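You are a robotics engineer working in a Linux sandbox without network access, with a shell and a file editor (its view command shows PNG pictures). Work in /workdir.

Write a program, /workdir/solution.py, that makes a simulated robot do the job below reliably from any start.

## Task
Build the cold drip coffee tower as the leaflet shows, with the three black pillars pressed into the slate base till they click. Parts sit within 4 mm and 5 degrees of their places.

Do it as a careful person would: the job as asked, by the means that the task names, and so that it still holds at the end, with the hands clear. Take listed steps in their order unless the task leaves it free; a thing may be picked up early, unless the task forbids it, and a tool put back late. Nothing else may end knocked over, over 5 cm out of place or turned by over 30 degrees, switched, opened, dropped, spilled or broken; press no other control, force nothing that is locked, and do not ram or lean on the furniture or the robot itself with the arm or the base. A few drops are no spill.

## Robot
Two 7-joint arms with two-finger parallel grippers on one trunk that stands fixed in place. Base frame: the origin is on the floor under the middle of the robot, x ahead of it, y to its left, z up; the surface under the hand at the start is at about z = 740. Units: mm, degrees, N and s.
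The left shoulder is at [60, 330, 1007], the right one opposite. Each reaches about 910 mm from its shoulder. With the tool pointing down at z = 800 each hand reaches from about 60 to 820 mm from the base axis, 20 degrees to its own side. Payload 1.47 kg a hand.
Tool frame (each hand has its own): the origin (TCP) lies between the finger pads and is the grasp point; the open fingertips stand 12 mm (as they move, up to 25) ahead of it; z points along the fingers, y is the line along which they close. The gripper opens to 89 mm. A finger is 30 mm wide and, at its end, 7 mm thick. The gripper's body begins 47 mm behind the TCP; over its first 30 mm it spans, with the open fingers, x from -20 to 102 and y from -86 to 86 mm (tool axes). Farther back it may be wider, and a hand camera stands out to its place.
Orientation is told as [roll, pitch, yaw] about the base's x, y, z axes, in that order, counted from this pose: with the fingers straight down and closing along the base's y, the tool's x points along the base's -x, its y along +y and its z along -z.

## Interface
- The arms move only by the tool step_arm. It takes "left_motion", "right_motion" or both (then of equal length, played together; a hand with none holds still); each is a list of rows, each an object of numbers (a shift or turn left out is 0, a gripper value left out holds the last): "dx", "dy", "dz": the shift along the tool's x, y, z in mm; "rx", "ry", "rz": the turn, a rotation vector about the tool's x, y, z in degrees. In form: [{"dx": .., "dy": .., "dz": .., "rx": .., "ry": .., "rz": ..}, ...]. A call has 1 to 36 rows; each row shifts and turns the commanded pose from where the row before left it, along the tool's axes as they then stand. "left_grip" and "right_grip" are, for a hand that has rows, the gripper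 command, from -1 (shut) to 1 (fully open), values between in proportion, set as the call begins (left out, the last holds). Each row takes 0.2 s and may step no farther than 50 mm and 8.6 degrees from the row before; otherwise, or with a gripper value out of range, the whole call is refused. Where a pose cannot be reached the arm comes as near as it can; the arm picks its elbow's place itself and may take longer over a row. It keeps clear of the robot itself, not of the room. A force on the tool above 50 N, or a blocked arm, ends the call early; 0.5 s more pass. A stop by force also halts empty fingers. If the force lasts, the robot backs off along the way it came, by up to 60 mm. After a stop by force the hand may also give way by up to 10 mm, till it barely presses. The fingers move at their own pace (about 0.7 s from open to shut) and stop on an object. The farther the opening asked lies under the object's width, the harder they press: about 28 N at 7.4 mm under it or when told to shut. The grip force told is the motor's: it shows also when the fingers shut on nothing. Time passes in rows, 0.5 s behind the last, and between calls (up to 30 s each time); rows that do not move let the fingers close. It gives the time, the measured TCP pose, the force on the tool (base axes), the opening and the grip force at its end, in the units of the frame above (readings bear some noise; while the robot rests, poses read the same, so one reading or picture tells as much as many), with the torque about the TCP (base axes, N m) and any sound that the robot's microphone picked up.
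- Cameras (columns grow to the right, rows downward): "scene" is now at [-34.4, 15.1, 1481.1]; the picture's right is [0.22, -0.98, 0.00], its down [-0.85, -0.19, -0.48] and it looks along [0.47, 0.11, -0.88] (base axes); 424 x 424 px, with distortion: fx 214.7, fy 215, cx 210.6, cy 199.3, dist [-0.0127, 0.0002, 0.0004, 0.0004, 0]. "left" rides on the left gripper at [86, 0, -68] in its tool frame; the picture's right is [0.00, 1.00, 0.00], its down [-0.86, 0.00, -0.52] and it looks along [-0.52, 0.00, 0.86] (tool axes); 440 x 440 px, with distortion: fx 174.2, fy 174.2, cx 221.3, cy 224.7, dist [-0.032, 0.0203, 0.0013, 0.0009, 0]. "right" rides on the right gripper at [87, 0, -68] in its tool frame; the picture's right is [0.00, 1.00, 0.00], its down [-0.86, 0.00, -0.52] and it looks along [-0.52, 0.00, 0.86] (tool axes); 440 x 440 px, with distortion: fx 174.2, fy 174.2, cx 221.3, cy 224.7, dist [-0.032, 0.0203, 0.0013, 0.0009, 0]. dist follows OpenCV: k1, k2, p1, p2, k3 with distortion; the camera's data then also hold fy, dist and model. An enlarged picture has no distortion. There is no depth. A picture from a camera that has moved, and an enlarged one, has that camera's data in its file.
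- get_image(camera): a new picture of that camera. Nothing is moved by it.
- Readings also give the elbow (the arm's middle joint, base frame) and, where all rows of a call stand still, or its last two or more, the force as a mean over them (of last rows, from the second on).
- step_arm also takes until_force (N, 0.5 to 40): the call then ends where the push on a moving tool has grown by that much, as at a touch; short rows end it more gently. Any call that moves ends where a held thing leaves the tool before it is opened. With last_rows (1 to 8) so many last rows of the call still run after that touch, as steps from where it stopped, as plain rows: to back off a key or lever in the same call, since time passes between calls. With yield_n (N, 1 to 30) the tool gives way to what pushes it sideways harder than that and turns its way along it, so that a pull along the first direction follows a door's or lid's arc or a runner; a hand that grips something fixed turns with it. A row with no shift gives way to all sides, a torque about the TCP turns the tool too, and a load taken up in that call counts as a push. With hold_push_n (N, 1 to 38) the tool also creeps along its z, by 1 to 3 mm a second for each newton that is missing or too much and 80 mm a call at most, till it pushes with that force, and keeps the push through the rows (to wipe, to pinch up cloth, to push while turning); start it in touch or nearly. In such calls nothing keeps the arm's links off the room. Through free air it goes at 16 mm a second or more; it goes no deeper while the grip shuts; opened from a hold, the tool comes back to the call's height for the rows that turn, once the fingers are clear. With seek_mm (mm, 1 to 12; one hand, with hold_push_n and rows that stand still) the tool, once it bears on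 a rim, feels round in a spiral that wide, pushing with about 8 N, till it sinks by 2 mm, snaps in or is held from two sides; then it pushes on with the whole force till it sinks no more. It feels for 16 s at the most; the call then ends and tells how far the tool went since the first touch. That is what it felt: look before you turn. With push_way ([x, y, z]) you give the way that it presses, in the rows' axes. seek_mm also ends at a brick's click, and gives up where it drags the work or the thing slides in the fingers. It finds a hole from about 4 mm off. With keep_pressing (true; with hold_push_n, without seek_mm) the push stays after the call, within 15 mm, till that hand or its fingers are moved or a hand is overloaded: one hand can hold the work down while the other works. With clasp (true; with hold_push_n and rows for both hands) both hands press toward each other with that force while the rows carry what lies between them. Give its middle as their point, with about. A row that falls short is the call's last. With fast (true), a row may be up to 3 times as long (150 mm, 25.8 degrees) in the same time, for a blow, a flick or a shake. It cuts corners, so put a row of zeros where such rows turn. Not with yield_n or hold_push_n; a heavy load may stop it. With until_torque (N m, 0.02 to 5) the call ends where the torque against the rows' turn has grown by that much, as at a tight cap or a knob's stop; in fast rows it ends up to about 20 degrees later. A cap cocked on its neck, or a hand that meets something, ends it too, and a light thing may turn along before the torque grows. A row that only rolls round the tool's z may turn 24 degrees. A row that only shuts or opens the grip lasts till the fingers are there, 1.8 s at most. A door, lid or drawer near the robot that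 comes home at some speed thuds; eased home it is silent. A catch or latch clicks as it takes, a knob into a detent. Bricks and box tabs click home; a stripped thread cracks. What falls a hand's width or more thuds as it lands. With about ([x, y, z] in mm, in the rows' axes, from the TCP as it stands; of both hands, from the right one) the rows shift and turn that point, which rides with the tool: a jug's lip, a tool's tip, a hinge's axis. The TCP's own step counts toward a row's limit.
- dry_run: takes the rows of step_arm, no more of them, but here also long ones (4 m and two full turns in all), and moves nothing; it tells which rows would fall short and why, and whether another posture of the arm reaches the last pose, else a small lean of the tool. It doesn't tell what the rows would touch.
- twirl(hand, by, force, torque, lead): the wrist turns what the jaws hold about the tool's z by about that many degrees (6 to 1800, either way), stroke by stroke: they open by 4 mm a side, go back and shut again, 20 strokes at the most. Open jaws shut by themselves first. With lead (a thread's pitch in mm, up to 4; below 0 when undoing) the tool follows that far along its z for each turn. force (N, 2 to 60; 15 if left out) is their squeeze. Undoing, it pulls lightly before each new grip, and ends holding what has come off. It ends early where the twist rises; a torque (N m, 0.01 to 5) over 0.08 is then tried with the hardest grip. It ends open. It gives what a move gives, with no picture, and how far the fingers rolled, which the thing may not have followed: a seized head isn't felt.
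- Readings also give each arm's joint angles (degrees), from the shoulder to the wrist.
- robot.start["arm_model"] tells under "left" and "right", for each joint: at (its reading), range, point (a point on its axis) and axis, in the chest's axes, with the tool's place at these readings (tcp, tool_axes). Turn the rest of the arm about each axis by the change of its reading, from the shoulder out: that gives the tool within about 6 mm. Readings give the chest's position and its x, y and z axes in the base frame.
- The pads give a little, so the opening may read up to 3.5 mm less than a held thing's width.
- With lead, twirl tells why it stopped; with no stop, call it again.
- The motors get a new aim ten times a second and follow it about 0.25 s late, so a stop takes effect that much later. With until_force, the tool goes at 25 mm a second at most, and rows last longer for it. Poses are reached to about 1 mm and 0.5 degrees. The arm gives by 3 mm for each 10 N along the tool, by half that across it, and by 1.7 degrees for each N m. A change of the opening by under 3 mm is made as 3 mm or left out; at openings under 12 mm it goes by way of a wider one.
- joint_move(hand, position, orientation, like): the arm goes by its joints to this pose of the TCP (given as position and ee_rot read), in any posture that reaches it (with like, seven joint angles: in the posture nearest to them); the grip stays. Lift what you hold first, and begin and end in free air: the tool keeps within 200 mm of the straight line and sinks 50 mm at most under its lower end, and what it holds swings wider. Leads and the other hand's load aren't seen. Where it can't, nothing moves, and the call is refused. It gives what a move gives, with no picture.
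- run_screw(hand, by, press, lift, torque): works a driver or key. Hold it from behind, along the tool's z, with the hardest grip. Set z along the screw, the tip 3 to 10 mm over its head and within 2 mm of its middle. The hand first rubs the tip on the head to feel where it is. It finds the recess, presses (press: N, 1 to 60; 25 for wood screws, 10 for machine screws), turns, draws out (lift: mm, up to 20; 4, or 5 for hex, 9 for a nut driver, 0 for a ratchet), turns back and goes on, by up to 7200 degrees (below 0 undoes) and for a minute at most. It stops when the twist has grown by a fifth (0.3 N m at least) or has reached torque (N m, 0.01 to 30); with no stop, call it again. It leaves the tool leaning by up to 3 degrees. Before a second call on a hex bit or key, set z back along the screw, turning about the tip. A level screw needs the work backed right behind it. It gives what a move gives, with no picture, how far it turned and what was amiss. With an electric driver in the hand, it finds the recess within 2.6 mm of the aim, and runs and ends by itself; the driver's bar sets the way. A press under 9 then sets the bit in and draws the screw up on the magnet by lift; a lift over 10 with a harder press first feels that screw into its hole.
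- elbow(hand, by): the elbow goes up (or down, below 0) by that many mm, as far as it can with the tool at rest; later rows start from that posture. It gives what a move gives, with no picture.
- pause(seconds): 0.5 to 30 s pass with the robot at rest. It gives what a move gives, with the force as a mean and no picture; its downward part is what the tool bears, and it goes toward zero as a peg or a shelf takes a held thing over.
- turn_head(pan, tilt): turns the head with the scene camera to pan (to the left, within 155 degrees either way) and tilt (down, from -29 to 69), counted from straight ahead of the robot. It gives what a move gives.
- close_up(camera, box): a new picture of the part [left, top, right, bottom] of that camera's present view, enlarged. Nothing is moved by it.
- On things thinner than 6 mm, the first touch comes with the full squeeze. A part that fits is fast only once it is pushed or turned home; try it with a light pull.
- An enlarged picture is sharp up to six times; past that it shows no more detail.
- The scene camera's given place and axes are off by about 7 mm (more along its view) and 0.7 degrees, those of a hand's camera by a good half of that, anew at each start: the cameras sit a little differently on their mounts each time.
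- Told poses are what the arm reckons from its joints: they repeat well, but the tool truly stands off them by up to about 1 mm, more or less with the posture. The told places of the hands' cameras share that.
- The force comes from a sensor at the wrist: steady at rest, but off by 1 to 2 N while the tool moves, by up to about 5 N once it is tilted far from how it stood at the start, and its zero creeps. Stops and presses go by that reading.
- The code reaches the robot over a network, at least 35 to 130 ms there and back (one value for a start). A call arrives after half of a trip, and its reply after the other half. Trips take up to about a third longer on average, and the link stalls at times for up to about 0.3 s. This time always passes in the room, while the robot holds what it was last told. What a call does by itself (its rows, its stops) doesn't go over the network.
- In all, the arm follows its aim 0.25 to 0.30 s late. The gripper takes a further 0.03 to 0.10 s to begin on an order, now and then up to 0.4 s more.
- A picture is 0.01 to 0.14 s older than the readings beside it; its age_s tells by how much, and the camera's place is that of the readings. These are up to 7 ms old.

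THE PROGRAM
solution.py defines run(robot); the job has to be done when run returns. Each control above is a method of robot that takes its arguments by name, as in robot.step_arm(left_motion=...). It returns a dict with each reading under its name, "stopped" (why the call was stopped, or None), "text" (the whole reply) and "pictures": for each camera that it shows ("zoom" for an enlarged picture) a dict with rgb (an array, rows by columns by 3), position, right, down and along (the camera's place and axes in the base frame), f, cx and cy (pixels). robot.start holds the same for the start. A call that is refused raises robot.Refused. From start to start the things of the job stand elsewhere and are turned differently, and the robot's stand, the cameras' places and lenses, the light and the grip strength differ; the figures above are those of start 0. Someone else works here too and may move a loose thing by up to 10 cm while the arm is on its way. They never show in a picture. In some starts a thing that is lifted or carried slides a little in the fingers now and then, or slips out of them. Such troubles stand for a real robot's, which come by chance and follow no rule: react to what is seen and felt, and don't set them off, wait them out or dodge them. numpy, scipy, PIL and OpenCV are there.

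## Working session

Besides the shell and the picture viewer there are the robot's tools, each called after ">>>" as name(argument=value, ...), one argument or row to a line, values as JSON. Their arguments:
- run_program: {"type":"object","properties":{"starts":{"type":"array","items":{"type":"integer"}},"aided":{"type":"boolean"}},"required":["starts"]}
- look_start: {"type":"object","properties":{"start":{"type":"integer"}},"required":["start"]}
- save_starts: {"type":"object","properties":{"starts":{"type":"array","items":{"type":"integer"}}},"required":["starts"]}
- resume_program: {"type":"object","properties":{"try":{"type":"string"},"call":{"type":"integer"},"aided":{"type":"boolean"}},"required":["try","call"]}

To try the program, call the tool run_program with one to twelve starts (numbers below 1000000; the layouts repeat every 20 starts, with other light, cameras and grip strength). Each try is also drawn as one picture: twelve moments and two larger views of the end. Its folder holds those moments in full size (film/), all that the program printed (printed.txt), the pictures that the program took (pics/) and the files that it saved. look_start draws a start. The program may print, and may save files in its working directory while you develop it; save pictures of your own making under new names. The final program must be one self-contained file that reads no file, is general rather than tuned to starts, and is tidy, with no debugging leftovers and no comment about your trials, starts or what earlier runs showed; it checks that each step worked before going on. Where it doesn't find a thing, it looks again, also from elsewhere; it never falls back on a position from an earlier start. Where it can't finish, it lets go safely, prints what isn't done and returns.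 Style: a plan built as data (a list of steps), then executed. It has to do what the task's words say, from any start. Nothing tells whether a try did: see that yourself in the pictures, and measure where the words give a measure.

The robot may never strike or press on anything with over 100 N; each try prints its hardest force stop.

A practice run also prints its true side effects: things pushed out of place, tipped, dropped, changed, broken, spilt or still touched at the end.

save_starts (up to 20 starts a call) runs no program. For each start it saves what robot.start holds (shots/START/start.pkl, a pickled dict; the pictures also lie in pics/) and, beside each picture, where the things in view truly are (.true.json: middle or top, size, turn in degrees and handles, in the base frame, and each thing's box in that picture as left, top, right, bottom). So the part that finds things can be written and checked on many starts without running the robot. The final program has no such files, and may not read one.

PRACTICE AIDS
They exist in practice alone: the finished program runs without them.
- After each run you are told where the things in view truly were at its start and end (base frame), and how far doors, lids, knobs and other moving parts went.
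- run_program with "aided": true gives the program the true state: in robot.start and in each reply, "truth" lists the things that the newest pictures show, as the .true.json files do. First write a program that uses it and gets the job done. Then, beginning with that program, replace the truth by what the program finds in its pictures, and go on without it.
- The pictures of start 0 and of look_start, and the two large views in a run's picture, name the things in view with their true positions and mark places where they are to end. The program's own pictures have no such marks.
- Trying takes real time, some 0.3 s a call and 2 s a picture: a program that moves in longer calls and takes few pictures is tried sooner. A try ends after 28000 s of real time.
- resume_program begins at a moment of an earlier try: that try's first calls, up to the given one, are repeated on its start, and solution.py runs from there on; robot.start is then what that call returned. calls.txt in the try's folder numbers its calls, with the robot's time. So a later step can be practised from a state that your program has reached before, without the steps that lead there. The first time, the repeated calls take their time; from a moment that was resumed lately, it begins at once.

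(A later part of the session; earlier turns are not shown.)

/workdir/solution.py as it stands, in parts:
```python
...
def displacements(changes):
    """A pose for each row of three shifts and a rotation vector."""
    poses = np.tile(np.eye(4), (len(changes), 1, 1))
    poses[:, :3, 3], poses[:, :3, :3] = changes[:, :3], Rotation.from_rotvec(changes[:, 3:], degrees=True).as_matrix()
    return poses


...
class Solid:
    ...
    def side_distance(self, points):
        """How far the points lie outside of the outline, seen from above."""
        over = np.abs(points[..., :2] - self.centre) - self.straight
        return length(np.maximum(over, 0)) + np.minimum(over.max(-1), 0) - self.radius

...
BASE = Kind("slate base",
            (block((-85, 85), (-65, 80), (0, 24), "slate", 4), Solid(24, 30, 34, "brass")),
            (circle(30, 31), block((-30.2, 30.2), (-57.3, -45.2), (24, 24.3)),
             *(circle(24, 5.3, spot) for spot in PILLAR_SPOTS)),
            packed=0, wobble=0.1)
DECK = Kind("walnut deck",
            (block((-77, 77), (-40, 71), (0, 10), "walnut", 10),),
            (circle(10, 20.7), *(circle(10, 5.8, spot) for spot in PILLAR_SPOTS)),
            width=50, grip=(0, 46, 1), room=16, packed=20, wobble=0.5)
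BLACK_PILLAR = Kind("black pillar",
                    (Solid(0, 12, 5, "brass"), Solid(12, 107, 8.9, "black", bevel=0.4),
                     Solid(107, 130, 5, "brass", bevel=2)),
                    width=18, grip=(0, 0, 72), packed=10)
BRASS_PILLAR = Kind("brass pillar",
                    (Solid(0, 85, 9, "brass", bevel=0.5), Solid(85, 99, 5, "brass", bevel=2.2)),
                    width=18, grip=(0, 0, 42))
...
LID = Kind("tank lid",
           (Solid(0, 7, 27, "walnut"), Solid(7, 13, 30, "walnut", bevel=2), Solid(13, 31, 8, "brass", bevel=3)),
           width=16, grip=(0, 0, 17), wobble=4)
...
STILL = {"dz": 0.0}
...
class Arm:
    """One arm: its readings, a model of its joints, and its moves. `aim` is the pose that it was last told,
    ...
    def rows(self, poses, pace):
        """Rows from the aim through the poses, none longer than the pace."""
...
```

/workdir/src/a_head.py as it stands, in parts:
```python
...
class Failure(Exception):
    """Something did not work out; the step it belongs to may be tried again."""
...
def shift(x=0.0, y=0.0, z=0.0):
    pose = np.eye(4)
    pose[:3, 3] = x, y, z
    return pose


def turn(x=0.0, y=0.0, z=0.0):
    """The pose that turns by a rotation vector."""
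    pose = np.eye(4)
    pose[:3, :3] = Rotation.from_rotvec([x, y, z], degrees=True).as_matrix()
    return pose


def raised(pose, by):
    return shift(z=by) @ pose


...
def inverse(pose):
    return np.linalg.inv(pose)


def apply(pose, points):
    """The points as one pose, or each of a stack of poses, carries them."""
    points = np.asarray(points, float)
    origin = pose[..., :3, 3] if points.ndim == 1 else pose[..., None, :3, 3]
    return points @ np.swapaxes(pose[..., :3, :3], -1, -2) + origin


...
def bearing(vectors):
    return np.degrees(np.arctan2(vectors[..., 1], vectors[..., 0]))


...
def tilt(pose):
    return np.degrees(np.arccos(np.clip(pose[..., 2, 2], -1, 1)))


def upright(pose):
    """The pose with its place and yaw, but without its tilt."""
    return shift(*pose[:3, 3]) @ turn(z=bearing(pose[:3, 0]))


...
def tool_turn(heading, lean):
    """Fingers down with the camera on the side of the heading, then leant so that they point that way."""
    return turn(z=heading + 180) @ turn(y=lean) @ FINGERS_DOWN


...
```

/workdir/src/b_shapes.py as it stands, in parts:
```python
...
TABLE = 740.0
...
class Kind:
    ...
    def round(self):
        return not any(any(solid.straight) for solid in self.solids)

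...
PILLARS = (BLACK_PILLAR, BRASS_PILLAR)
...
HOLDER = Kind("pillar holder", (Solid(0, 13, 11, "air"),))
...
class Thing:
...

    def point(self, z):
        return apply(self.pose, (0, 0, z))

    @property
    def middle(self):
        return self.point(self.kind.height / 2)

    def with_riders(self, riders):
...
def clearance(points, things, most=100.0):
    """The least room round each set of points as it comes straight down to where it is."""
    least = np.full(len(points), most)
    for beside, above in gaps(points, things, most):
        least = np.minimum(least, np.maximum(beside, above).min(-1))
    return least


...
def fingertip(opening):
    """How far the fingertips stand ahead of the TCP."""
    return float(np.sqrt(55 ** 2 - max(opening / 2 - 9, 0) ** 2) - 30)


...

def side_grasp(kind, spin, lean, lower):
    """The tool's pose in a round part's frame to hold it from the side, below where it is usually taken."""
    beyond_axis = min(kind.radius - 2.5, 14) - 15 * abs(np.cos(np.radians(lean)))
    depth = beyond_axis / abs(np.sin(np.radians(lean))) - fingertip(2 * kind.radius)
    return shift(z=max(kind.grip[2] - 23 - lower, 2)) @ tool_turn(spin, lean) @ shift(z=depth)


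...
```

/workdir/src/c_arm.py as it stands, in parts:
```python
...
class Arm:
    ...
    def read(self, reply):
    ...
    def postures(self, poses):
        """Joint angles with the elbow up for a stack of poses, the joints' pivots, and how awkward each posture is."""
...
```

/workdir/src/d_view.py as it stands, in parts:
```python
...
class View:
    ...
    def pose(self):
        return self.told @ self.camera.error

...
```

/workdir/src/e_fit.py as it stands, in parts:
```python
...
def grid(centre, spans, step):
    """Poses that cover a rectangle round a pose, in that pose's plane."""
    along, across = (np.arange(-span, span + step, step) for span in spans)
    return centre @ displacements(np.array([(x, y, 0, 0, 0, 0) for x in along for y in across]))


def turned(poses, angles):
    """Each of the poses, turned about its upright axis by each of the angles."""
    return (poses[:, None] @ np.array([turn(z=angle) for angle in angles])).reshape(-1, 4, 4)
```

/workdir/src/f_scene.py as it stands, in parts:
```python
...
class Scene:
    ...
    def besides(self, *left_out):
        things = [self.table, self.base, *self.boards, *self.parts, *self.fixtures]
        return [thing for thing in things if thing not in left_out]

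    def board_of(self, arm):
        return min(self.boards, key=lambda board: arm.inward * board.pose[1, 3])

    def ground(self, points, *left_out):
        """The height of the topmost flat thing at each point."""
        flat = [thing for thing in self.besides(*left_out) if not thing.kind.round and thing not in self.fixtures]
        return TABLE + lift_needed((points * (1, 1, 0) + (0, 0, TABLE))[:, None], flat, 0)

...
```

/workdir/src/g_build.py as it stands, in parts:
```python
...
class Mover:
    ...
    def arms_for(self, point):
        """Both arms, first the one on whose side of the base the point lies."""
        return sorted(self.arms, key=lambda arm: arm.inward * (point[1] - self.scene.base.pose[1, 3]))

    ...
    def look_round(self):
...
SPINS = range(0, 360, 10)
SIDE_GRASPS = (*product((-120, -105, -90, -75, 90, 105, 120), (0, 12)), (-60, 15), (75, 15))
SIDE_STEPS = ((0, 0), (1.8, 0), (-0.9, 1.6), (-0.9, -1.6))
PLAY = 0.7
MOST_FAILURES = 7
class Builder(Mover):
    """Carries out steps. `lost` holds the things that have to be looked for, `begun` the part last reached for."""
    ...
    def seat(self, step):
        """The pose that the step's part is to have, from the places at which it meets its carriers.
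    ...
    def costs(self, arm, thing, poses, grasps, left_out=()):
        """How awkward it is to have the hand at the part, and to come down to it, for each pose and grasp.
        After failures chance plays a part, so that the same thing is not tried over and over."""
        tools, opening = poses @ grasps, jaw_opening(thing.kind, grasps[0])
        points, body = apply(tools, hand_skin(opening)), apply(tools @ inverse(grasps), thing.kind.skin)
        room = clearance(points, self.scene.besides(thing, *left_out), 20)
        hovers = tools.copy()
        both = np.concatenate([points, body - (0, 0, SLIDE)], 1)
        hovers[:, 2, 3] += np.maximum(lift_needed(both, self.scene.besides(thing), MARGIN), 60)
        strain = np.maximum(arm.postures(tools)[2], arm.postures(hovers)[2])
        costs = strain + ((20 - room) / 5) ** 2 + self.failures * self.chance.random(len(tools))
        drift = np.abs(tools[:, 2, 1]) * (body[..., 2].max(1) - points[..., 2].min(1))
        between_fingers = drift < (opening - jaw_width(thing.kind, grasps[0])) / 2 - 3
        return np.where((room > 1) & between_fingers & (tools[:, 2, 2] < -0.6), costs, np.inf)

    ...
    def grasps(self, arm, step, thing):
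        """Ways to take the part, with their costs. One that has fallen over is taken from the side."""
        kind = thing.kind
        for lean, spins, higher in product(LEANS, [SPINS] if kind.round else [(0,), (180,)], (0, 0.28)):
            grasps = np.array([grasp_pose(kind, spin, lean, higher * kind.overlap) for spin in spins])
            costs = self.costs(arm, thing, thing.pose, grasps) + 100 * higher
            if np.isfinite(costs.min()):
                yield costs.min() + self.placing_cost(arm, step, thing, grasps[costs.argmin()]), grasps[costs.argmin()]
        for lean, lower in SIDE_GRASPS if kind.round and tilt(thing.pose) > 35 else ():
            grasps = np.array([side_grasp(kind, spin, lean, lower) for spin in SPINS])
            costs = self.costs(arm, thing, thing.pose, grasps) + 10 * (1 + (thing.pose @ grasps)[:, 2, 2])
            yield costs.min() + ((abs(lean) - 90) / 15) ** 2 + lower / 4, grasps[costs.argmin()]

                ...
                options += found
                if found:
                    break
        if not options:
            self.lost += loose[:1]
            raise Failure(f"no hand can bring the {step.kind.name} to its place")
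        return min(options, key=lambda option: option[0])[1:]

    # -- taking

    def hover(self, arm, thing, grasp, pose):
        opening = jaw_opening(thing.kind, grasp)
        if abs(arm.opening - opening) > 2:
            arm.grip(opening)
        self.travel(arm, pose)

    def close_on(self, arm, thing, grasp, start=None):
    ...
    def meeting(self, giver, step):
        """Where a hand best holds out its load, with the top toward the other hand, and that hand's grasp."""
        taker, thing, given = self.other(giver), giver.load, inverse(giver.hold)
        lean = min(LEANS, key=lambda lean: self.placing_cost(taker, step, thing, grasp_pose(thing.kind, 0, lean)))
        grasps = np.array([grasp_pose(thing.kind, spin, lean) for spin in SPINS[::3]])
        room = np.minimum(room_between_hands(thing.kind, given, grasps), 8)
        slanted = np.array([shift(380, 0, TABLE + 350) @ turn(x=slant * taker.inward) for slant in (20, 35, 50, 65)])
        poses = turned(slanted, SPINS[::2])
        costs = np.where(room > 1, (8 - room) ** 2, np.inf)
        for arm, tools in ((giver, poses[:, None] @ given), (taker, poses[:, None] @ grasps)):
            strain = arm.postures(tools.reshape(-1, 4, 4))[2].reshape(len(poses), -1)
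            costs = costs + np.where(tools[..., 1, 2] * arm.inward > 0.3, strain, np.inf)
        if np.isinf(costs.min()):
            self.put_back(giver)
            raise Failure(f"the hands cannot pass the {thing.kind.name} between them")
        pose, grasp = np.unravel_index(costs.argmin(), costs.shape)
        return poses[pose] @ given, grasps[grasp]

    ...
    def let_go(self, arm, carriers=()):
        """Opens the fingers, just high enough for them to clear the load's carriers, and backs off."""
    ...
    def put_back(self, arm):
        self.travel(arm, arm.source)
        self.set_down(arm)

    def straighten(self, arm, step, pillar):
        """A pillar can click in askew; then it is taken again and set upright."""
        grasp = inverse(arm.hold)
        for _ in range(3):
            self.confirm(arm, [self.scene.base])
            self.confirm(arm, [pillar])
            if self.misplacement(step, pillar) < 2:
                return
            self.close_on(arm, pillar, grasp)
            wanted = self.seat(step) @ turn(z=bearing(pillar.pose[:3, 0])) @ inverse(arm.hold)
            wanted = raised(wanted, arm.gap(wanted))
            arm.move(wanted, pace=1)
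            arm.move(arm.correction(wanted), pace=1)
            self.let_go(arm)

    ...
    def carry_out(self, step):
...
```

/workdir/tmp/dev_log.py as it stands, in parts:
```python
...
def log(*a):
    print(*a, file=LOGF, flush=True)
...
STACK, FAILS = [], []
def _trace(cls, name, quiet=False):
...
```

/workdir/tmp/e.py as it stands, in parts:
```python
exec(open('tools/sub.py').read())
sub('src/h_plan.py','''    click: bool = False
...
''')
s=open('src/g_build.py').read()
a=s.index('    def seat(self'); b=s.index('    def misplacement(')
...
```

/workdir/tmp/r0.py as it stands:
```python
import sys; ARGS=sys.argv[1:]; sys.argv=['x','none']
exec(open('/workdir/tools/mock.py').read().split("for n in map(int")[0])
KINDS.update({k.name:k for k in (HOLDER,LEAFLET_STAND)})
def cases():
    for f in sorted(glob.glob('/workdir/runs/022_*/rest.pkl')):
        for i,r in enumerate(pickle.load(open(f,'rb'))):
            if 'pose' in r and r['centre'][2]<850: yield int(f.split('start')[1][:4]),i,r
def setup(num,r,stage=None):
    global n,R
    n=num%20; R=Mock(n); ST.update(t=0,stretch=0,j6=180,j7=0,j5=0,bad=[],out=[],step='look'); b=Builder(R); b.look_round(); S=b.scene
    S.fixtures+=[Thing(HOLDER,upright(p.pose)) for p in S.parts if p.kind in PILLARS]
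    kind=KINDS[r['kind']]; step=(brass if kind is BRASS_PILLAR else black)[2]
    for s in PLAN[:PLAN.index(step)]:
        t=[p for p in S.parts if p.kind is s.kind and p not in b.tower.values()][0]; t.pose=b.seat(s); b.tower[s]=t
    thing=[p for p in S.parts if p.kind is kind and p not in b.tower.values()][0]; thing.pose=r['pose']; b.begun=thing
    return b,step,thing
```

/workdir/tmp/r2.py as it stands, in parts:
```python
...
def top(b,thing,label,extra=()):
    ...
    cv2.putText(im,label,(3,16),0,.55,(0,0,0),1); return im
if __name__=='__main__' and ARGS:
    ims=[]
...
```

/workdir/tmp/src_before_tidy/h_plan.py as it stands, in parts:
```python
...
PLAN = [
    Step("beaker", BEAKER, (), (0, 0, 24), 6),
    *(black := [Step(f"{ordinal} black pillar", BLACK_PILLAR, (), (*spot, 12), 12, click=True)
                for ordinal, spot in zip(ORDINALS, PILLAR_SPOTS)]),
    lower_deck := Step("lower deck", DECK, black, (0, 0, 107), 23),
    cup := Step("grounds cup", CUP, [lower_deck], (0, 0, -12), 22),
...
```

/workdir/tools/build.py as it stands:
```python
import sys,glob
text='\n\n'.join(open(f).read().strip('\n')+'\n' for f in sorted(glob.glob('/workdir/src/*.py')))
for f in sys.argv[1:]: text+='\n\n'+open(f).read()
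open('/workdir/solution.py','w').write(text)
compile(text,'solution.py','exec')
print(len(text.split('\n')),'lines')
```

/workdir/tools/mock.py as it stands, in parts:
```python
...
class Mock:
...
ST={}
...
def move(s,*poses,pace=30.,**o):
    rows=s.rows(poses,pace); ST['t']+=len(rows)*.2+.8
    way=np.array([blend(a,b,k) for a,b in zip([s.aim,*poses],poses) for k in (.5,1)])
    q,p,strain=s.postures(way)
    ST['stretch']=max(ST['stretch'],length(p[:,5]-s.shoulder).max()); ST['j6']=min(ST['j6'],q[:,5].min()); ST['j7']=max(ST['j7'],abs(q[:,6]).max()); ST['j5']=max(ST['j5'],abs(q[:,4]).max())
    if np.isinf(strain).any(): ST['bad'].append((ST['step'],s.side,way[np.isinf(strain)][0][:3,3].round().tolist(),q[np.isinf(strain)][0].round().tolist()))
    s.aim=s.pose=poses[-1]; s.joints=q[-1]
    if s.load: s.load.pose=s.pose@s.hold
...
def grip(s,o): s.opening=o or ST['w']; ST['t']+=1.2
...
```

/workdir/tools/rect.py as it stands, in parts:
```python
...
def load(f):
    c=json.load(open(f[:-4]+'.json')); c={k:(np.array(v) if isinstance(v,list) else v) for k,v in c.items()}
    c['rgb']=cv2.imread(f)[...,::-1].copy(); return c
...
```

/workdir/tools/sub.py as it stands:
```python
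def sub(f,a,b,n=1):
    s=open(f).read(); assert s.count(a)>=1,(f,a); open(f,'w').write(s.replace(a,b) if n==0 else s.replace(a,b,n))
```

View /workdir/tmp/m.png

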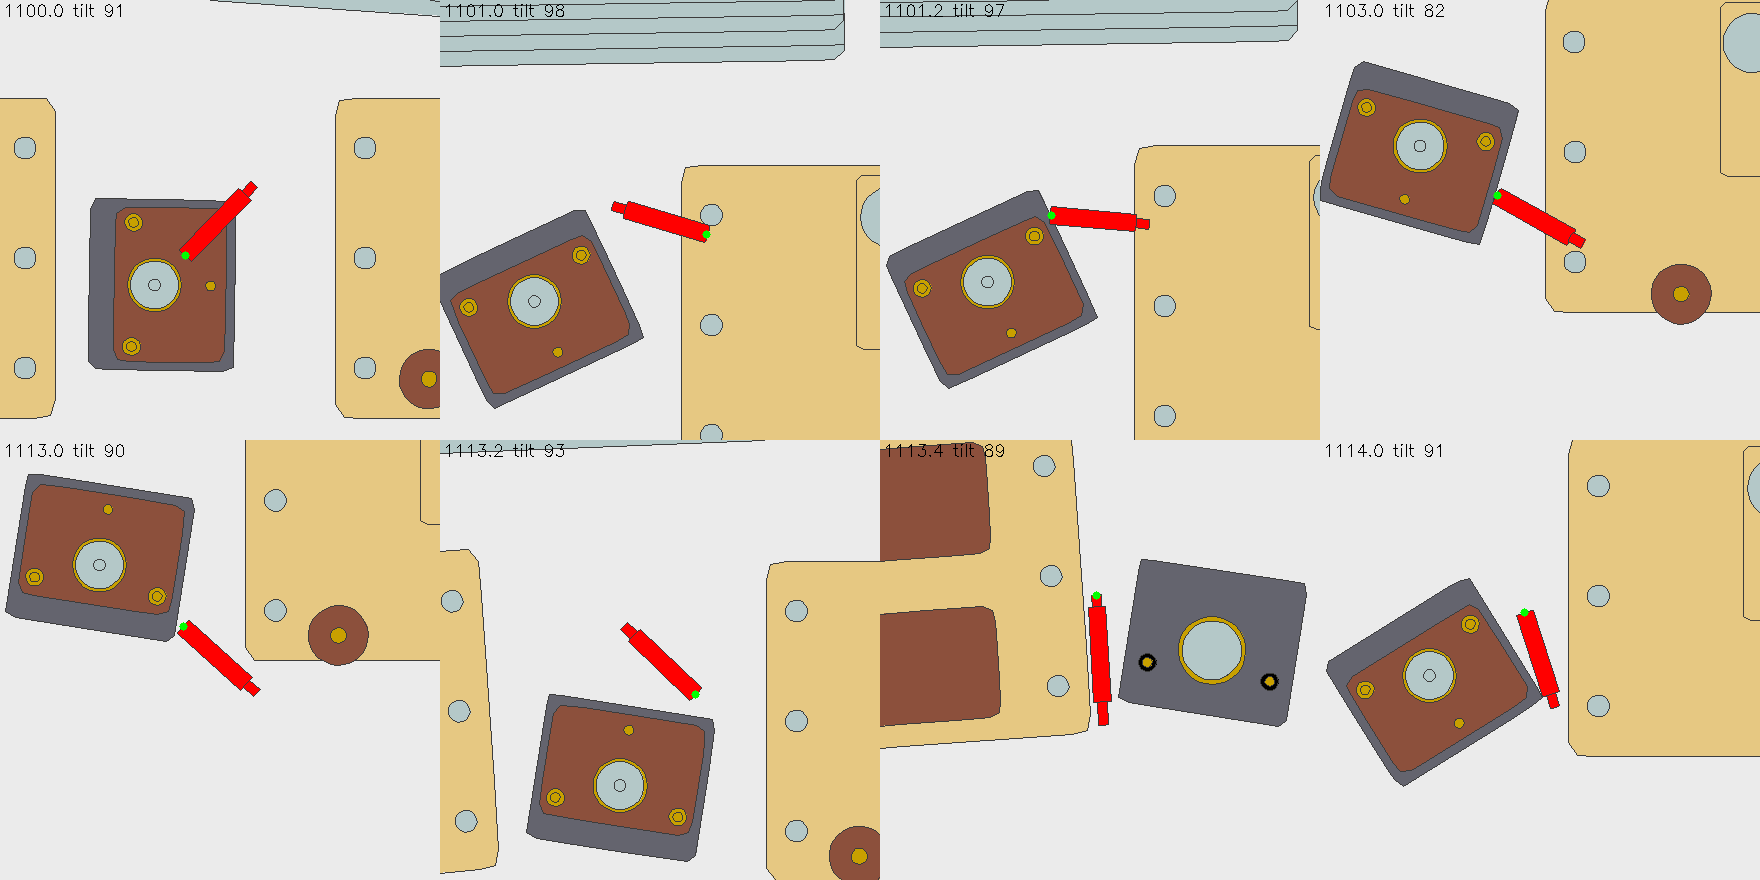

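```bash
cd /workdir && python3 - <<'E'
exec(open('tools/sub.py').read())
sub('src/b_shapes.py','''def side_grasp(kind, spin, lean, lower):
    """The tool's pose in a round part's frame to hold it from the side, below where it is usually taken."""
    beyond_axis = min(kind.radius - 2.5, 14) - 15 * abs(np.cos(np.radians(lean)))
    depth = beyond_axis / abs(np.sin(np.radians(lean))) - fingertip(2 * kind.radius)
    return shift(z=max(kind.grip[2] - 23 - lower, 2)) @ tool_turn(spin, lean) @ shift(z=depth)
''','''def side_grasp(kind, spin, lean, height, reach):
    """The tool's pose in a round part's frame to hold it from the side. The fingers `reach` past its axis."""
    beyond_axis = min(kind.radius - 2.5, reach) - 15 * abs(np.cos(np.radians(lean)))
    depth = beyond_axis / abs(np.sin(np.radians(lean))) - fingertip(2 * kind.radius)
    return shift(z=height) @ tool_turn(spin, lean) @ shift(z=depth)
''')
sub('src/b_shapes.py','''    def point(self, z):
        return apply(self.pose, (0, 0, z))
''','''    def point(self, z):
        return apply(self.pose, (0, 0, z))

    @property
    def fallen(self):
        return self.kind.round and tilt(self.pose) > 35
''')
sub('src/g_build.py','''(-60, 15), (75, 15))
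''','''(-60, 15), (75, 15))
MAKESHIFTS = (*product((-120, -105, -90, -75, -60, 60, 75, 90, 105, 120), (14,)), (-90, 2), (90, 2))
''')
s=open('src/g_build.py').read()
a=s.index("        for lean, lower in SIDE_GRASPS if"); b=s.index("    # -- taking")
s=s[:a]+'''        for lean, lower in SIDE_GRASPS if thing.fallen else ():
            cost, grasp = self.best_side_grasp(arm, thing, lean, max(kind.grip[2] - 23 - lower, 2), 14)
            yield cost + lower / 4, grasp

    def makeshifts(self, arm, step, thing):
        """Ways to get some hold of a fallen part: anywhere along its body, and if need be by the very fingertips."""
        body = [solid for solid in step.kind.solids if solid.radius > step.kind.radius - 1]
        heights = np.linspace(body[0].low + 4, body[-1].high - 4, 6)
        for (lean, reach), height in product(MAKESHIFTS, heights) if thing.fallen else ():
            cost, grasp = self.best_side_grasp(arm, thing, lean, height, reach)
            yield cost + (14 - reach) / 2 + abs(height - heights.mean()) / 10, grasp

    def best_side_grasp(self, arm, thing, lean, height, reach):
        downward = bearing(-np.sign(lean) * thing.pose[2, :3])
        grasps = np.array([side_grasp(thing.kind, downward + roll, lean, height, reach) for roll in range(-15, 16, 5)])
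        costs = self.costs(arm, thing, thing.pose, grasps) + 10 * (1 + (thing.pose @ grasps)[:, 2, 2])
        return costs.min() + ((abs(lean) - 90) / 15) ** 2, grasps[costs.argmin()]

    def choose(self, step):
        """The part, arm and grasp with which the step is easiest. A part that has been begun with goes first."""
        loose = [part for part in self.scene.parts if part.kind is step.kind and part not in self.tower.values()]
        for ways in (self.grasps, self.makeshifts):
            options = []
            for thing in loose:
                for arm in self.arms_for(thing.middle):
                    found = [(cost + 100 * (thing is not self.begun), thing, arm, grasp)
                             for cost, grasp in ways(arm, step, thing) if np.isfinite(cost)]
                    options += found
                    if found:
                        break
            if options:
                return min(options, key=lambda option: option[0])[1:]
        self.lost += loose[:1]
        raise Failure(f"no hand can bring the {step.kind.name} to its place")

'''+s[b:]
open('src/g_build.py','w').write(s)
sub('src/g_build.py','''            self.put_back(giver)
            raise Failure(f"the hands cannot pass the {thing.kind.name} between them")
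''','''            self.lay_aside(giver)
            raise Failure(f"the {thing.kind.name} has to be taken another way")
''')
sub('src/g_build.py','''    def straighten(self, arm, step, pillar):
''','''    def lay_aside(self, arm):
        """Sets the load down as it lay, but on a spot with more room round it, well within the table's edge."""
        scene, thing, grasp = self.scene, arm.load, inverse(arm.hold)
        places = grid(shift(*scene.base.pose[:2, 3]), (200, 200), 25)
        places[:, 2, 3] = scene.ground(places[:, :3, 3], thing)
        places = places[(places[:, 2, 3] < TABLE + 10) & (places[:, 0, 3] > scene.board_of(arm).pose[0, 3] - 100)]
        lay = arm.source @ arm.hold
        skin = apply(lay, thing.kind.skin)
        poses = turned(places, SPINS[::3]) @ shift(*-skin.mean(0)[:2], -skin[:, 2].min()) @ lay
        crowding = sum(30 - 30 * clearance(apply(raised(poses, up), thing.kind.skin), scene.besides(thing), up) / up
                       for up in (15.0, 40.0, 100.0))
        best = np.argsort(crowding + arm.postures(poses @ grasp)[2])[:150]
        costs = crowding[best] + self.costs(arm, thing, poses[best], grasp[None])
        if np.isfinite(costs.min()):
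            arm.source = poses[best[costs.argmin()]] @ grasp
        self.put_back(arm)
        self.lost.append(thing)

    def straighten(self, arm, step, pillar):
''')
E
cat >> tmp/r0.py <<'E'
Builder.set_down=lambda s,arm:(arm.move(arm.source,pace=3),s.let_go(arm))
def attempt(b,step):
    for k in range(3):
        try: b.carry_out(step); return ' '.join(ST['out'])
        except Failure as e:
            if 'another way' not in str(e): return ' '.join(ST['out'])+' FAIL '+str(e)[:30]
            t=b.lost.pop(); ST['out'].append(f"aside{apply(inverse(b.scene.base.pose),t.middle)[:2].round()}z{t.middle[2]:.0f}")
    return ' '.join(ST['out'])+' FAIL loop'
E
cat > tmp/r1.py <<'E'
exec(open('/workdir/tmp/r0.py').read())
for num,i,r in [c for c in cases() if c[2]['tilt']>30][int(ARGS[0])::2]:
    b,step,thing=setup(num,r); t0=time.time()
    head=f"{num}.{i} {r['kind'][:5]} {thing.middle.round()} tilt {tilt(thing.pose):.0f} rel {apply(inverse(b.scene.base.pose),thing.middle)[:2].round()}"
    print(head,attempt(b,step),ST['bad'][:1] or '',f'{time.time()-t0:.0f}s',flush=True)
E
(timeout 560 python3 tmp/r1.py 0 > tmp/k0.txt 2>&1 & timeout 560 python3 tmp/r1.py 1 > tmp/k1.txt 2>&1; wait); sort tmp/k0.txt tmp/k1.txt | cut -c1-220
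```

```text
1100.0 brass [559. 135. 772.] tilt 91 rel [-66.  64.] pil:r75 aside[ 19. 203.]z758 pil:r90 aside[-79. 202.]z758 pil:r90 pil:l0  43s
1100.4 black [430. 527. 779.] tilt 89 rel [  70. -326.] pil:l90 pil:r0  3s
1100.5 black [338. 482. 763.] tilt 110 rel [ 161. -278.] pil:l120 pil:r0  4s
1101.0 brass [676.  41. 754.] tilt 98 rel [-148.  -21.] pil:r105 aside[-147.  153.]z762 pil:r75 pil:l0  30s
1101.1 brass [528.   2. 757.] tilt 89 rel [-121.  131.] pil:r75 pil:l0  5s
1101.2 brass [657.  55. 754.] tilt 97 rel [-128.   -9.] pil:r75 aside[-146.  152.]z761 pil:r105 pil:l0 [('look', 'right', [491.0, -42.0, 1092.0], [11.0, 65.0, 0.0, 39.0, 83.0, 145.0, -85.0])] 50s
1101.4 black [401. 490. 768.] tilt 68 rel [375.  39.] pil:l75 pil:r12 [('look', 'left', [479.0, 33.0, 1188.0], [12.0, 64.0, 0.0, 15.0, 75.0, 146.0, 109.0])] 3s
1103.0 brass [533. -72. 757.] tilt 82 rel [-136.   38.] pil:r75 aside[-186.  -76.]z763 pil:r90 pil:l0  25s
1103.3 black [588. 168. 749.] tilt 90 rel [110.  51.] pil:l90 pil:r0  9s
1109.1 brass [564. -21. 749.] tilt 89 rel [  58. -134.] pil:r90 pil:l0  8s
1109.4 black [394.  53. 776.] tilt 95 rel [-33.  28.] pil:l75 aside[ 160. -120.]z752 pil:l105 pil:r0  20s
1113.0 brass [411.  95. 749.] tilt 90 rel [134. -75.] pil:r90 aside[150. 151.]z757 pil:r75 pil:l0  21s
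1113.2 brass [632. 176. 749.] tilt 93 rel [ 20. 130.] pil:l75 aside[-34. 198.]z750 pil:l105 pil:r22 [('look', 'left', [709.0, 225.0, 818.0], [13.0, 64.0, 0.0, 40.0, -9.0, 88.0, -34.0])] 35s
1113.4 black [497. 328. 749.] tilt 89 rel [-109.  -27.]  FAIL no hand can bring the black pi  9s
1114.0 brass [457. -52. 750.] tilt 91 rel [-102.   45.]  FAIL no hand can bring the brass pi  23s
1114.4 black [599. 231. 756.] tilt 89 rel [  62. -225.] pil:l90 pil:r0  3s
1114.5 black [326. 164. 748.] tilt 90 rel [150.  42.] pil:l105 pil:r0  3s
1118.0 brass [586.  86. 760.] tilt 78 rel [  16. -108.] pil:r75 pil:l0  5s
1118.1 brass [600. 171. 774.] tilt 90 rel [ 40. -25.]  FAIL no hand can bring the brass pi  14s
1118.2 brass [581. 202. 779.] tilt 83 rel [26.  9.]  FAIL no hand can bring the brass pi  14s
```

```bash
cd /workdir && python3 - <<'E'
exec(open('tools/sub.py').read())
sub('src/g_build.py','for roll in range(-15, 16, 5)])','for roll in range(-18, 19, 3)])')
sub('src/g_build.py','return np.where((room > 1) & between_fingers','return np.where((room > 0) & between_fingers')
E
cat > tmp/r3.py <<'E'
exec(open('/workdir/tmp/r2.py').read().split("if __name__")[0])
def random_case(seed,name):
    rng=np.random.default_rng(seed); kind=KINDS[name]; global n,R
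    n=int(rng.integers(20)); R=Mock(n); ST.update(t=0,stretch=0,j6=180,j7=0,j5=0,bad=[],out=[],step='x'); b=Builder(R); b.look_round(); S=b.scene
    S.fixtures+=[Thing(HOLDER,upright(p.pose)) for p in S.parts if p.kind in PILLARS]
    step=[s for s in PLAN if s.kind is kind][-1]
    for s in PLAN[:PLAN.index(step)]:
        t=[p for p in S.parts if p.kind is s.kind and p not in b.tower.values()][0]; t.pose=b.seat(s); b.tower[s]=t
    thing=[p for p in S.parts if p.kind is kind and p not in b.tower.values()][0]; b.begun=thing; src=thing.middle; others=S.besides(thing)
    tall=[t for t in others if t is not S.table and t not in S.boards and t.kind is not HOLDER]
    lean=float(ARGS[1]) if len(ARGS)>1 else 90
    while True:
        c=src+(S.base.pose[:3,3]-src)*rng.uniform(0.3,0.8)+rng.normal(0,40,3); P=shift(*c)@turn(z=rng.uniform(0,360))@turn(y=lean)@shift(z=-kind.height/2)
        def rest(P):
            pts=apply(P,kind.skin); return raised(P,(S.ground(pts,thing)-pts[:,2]).max())
        def blocked(P):
            pts=apply(P,kind.skin); return pts[:,2].min()>TABLE+9 or clearance(pts[None],tall)[0]<0.3 or (S.ground(pts,thing)-pts[:,2]).max()>0.3
        P=rest(P)
        if blocked(P) or P[0,3]<380: continue
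        if lean==90 and rng.random()<.7:
            d=P[:3,1]*rng.choice([-1,1])
            for k in range(150):
                Q=shift(*d)@P
                if blocked(Q): break
                P=Q
                if k%10==0: P=raised(P,min(0,rest(P)[2,3]-P[2,3]))
            if apply(P,(0,0,kind.height/2))[0]<S.boards[0].pose[0,3]-190: continue
        thing.pose=P; return b,step,thing
ims=[]
for seed in range(int(ARGS[2]),int(ARGS[3])):
    b,step,thing=random_case(seed,ARGS[0]); t0=time.time(); im=top(b,thing,f'{seed}')
    rel=apply(inverse(b.scene.base.pose),thing.middle)[:2].round(); res=attempt(b,step)
    print(seed,n,rel,res,len(ST['bad']) or '',f'{time.time()-t0:.0f}s',flush=True)
    if 'FAIL' in res: cv2.imwrite(f'tmp/fail_{ARGS[0][:5]}_{seed}.png',im)
E
rm -f tmp/fail_*; sed -i 's/if c\[2\]\[.tilt.\]>30\]/if c[2]["tilt"]>30 and (len(ARGS)<2 or f"{c[0]}.{c[1]}" in ARGS)]/' tmp/r1.py; python3 tmp/r1.py 0 1113.4 | cut -c1-200
(timeout 520 python3 tmp/r3.py "brass pillar" 90 0 22 > tmp/k0.txt 2>&1 & timeout 520 python3 tmp/r3.py "black pillar" 90 0 22 > tmp/k1.txt 2>&1; wait); cat tmp/k0.txt tmp/k1.txt | cut -c1-150
```

```text
1113.4 black [497. 328. 749.] tilt 89 rel [-109.  -27.] pil:l90 pil:r22  10s
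0 17 [  64. -210.] pil:l90 pil:r0  5s
1 9 [ 129. -268.] pil:r75 pil:l0  6s
2 16 [-196.   87.] pil:r105 pil:l0  4s
3 16 [-105.  -95.] pil:r90 pil:l0 2 6s
4 14 [-121. -102.] pil:r90 pil:l0  5s
5 13 [117.  64.] pil:l120 pil:r22  10s
6 8 [137.  20.] pil:r90 aside[177.  44.]z749 pil:r75 pil:l0  28s
7 18 [ -62. -203.] pil:r90 pil:l0  5s
8 14 [-190. -208.] pil:r105 pil:l0 2 5s
9 8 [229. 152.] pil:l105 pil:r12  5s
10 15 [ 60. 127.] pil:r90 pil:l0  6s
11 2 [  27. -153.] pil:r105 pil:l0  6s
12 12 [ -24. -121.] pil:r90 pil:l0  8s
13 17 [   9. -162.] pil:r75 pil:l0  8s
14 3 [-192.  -46.] pil:r90 pil:l0  5s
15 18 [  42. -132.] pil:r90 pil:l0  6s
16 10 [ 21. -98.] pil:r90 aside[  20. -197.]z757 pil:r90 pil:l0  32s
17 14 [-226.  144.] pil:r90 pil:l0  7s
18 17 [-77. -96.] pil:r90 pil:l0  6s
19 11 [  41. -101.] pil:r90 aside[ 118. -218.]z757 pil:r75 pil:l0  33s
20 17 [ -83. -174.] pil:r90 aside[  18. -174.]z749 pil:l90 pil:r0  30s
21 6 [-98. 196.] pil:r75 pil:l0  5s
0 17 [ 118. -122.] pil:l90 pil:r0  4s
1 9 [263. -90.] pil:l90 pil:r0  6s
2 16 [  8. -82.]  FAIL no hand can bring the black pi  21s
3 16 [129. -26.] pil:l120 pil:r0  7s
4 14 [   7. -185.] pil:l90 pil:r0  4s
5 13 [-96.  97.] pil:l90 pil:r22  6s
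6 8 [ 69. 123.] pil:l90 pil:r0  6s
7 18 [95. 60.] pil:l60 aside[189. 103.]z749 pil:l90 pil:r32  24s
8 14 [ -52. -297.] pil:l90 pil:r0  14s
9 8 [-36. 120.] pil:l90 pil:r0  6s
10 15 [ -14. -127.] pil:l75 pil:r12  6s
11 2 [119. -33.] pil:l90 aside[169. -68.]z749 pil:l75 pil:r32 2 24s
12 12 [151.   1.] pil:l105 pil:r0  8s
13 17 [212.  -0.] pil:l120 aside[  15. -174.]z749 pil:r90 pil:l0  34s
14 3 [133.  47.] pil:l90 aside[144.  41.]z757 pil:l120 pil:r0  27s
15 18 [104.  80.] pil:l90 pil:r32  4s
16 10 [159.  69.] pil:l90 pil:r22  14s
17 14 [-12. -89.] pil:l90 pil:r0  4s
18 17 [141. -82.] pil:l105 pil:r0  8s
19 11 [27. 97.]  FAIL no hand can bring the black pi  20s
20 17 [ -19. -212.] pil:r90 pil:l0  5s
21 6 [ -18. -188.] pil:l90 aside[-149.   21.]z749 pil:l90 pil:r12 1 21s
```

```bash
cd /workdir && cat > tmp/go.sh <<'E'
for a in "$@"; do IFS=: read name lean lo hi <<< "$a"; echo "== $a"; python3 tmp/r3.py "$name" $lean $lo $hi 2>&1; done
E
(bash tmp/go.sh "tank lid:0:0:24" "tank lid:139:0:16" "brass pillar:0:0:16" "drip screen:122:0:10" > tmp/k0.txt & bash tmp/go.sh "walnut deck:0:0:24" "water tank:90:0:16" "glass beaker:90:0:10" "grounds cup:90:0:10" > tmp/k1.txt; wait); python3 - <<'E'
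import re
for f in ('/workdir/tmp/k0.txt','/workdir/tmp/k1.txt'):
    for blk in open(f).read().split('== ')[1:]:
        L=blk.strip().split('\n'); print(L[0],len(L)-1,'cases; aside',sum('aside' in l for l in L))
        for l in L[1:]:
            if 'FAIL' in l or 'Error' in l: print('    ',l[:130])
E
```

```text
Still running in the background as job /tmp/bash_jobs.1000/95fbfa414f77 (pid 8747).
```

```bash
cat /tmp/bash_jobs.1000/95fbfa414f77/stdout; cd /workdir; ls tmp/fail_*
```

```text
tank lid:0:0:24 24 cases; aside 0
tank lid:139:0:16 16 cases; aside 0
     1 9 [ -66. -114.]  FAIL no hand can bring the tank lid  30s
     4 14 [-137.   40.]  FAIL no hand can bring the tank lid  30s
     8 14 [-120.   69.]  FAIL no hand can bring the tank lid  28s
     12 12 [-130.   43.]  FAIL no hand can bring the tank lid  26s
     13 17 [-128.    9.]  FAIL no hand can bring the tank lid  30s
brass pillar:0:0:16 16 cases; aside 0
drip screen:122:0:10 10 cases; aside 0
     4 14 [-141.  -44.]  FAIL no hand can bring the drip scr  18s
walnut deck:0:0:24 19 cases; aside 0
     IndexError: list index out of range
water tank:90:0:16 16 cases; aside 0
     3 16 [-126.   37.]  FAIL no hand can bring the water ta  25s
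     12 12 [-247. -124.]  FAIL no hand can bring the water ta  10s
glass beaker:90:0:10 10 cases; aside 1
grounds cup:90:0:10 10 cases; aside 1
     4 14 [-166.  -23.]  FAIL no hand can bring the grounds   21s
     5 13 [146.  34.]  FAIL no hand can bring the grounds   22s
tmp/fail_black_19.png
tmp/fail_black_2.png
tmp/fail_drip _4.png
tmp/fail_groun_4.png
tmp/fail_groun_5.png
tmp/fail_tank _1.png
tmp/fail_tank _12.png
tmp/fail_tank _13.png
tmp/fail_tank _4.png
tmp/fail_tank _8.png
tmp/fail_water_12.png
tmp/fail_water_3.png
```

```bash
cd /workdir && grep -B8 IndexError tmp/k1.txt | cut -c1-160 | tail -7; cat > tmp/dev_drop2.py <<'E'
# ---- dev: lets the load fall at a random point of its carry
DROP = dict(rng=None, armed=False, done=set())
ODDS = {BRASS_PILLAR: 0.85, BLACK_PILLAR: 0.25, LID: 1.0, DECK: 0.25}
_co = Builder.carry_out
def _co2(self, step):
    if DROP['rng'] is None: DROP['rng'] = np.random.default_rng(int(abs(SPY.start['pictures']['left']['rgb'].astype(int).sum())))
    if step.name not in DROP['done']:
        DROP['done'].add(step.name); DROP['armed'] = DROP['rng'].random() < ODDS.get(step.kind, 0)
    return _co(self, step)
Builder.carry_out = _co2
_st = Arm.step
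def _st2(self, rows, **o):
    if DROP['armed'] and self.load and 'put' in STACK and len(rows) > 6 and not o:
        P, ok = self.aim, []
        for k, r in enumerate(rows):
            P = P @ displacements(np.array([[r.get(n, 0) for n in ('dx', 'dy', 'dz', 'rx', 'ry', 'rz')]]))[0]
            foot = apply(P @ self.hold, (0, 0, 0))
            if BASE.solids[0].side_distance(apply(inverse(BUILDER.scene.base.pose), foot)) > 15 and foot[2] > TABLE + 45 and k > 1: ok.append((k + 1, round(foot[2] - TABLE)))
        if ok:
            DROP['armed'] = False; k, fall = ok[DROP['rng'].integers(len(ok))]; g = f'{self.side}_grip'
            log('INJECT DROP', self.load.kind.name, k, len(rows), 'fall', fall); FAILS.append('DROP')
            _st(self, rows[:k]); _st(self, [STILL] * 3, **{g: float(min(1, (self.opening + 14) / 44.5 - 1))}); r = _st(self, [STILL], **{g: -1.0})
            r['stopped'] = 'injected'; return r
    return _st(self, rows, **o)
Arm.step = _st2
_trace(Builder, 'lay_aside')
_print = print
def print(*a, **k):
    if 'file' in k or not str(a[0]).startswith('Trying'): _print(*(a if a[0] != 'calls' else a[:8]), **k)
E
python3 tools/build.py tmp/dev_log.py tmp/dev_drop2.py; python3 -c "import ast;ast.parse(open('solution.py').read())"
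```

```text
  File "/workdir/src/g_build.py", line 227, in choose
    for cost, grasp in ways(arm, step, thing) if np.isfinite(cost)]
                       ~~~~^^^^^^^^^^^^^^^^^^
  File "/workdir/src/g_build.py", line 208, in makeshifts
    heights = np.linspace(body[0].low + 4, body[-1].high - 4, 6)
                          ~~~~^^^
IndexError: list index out of range
1720 lines
```

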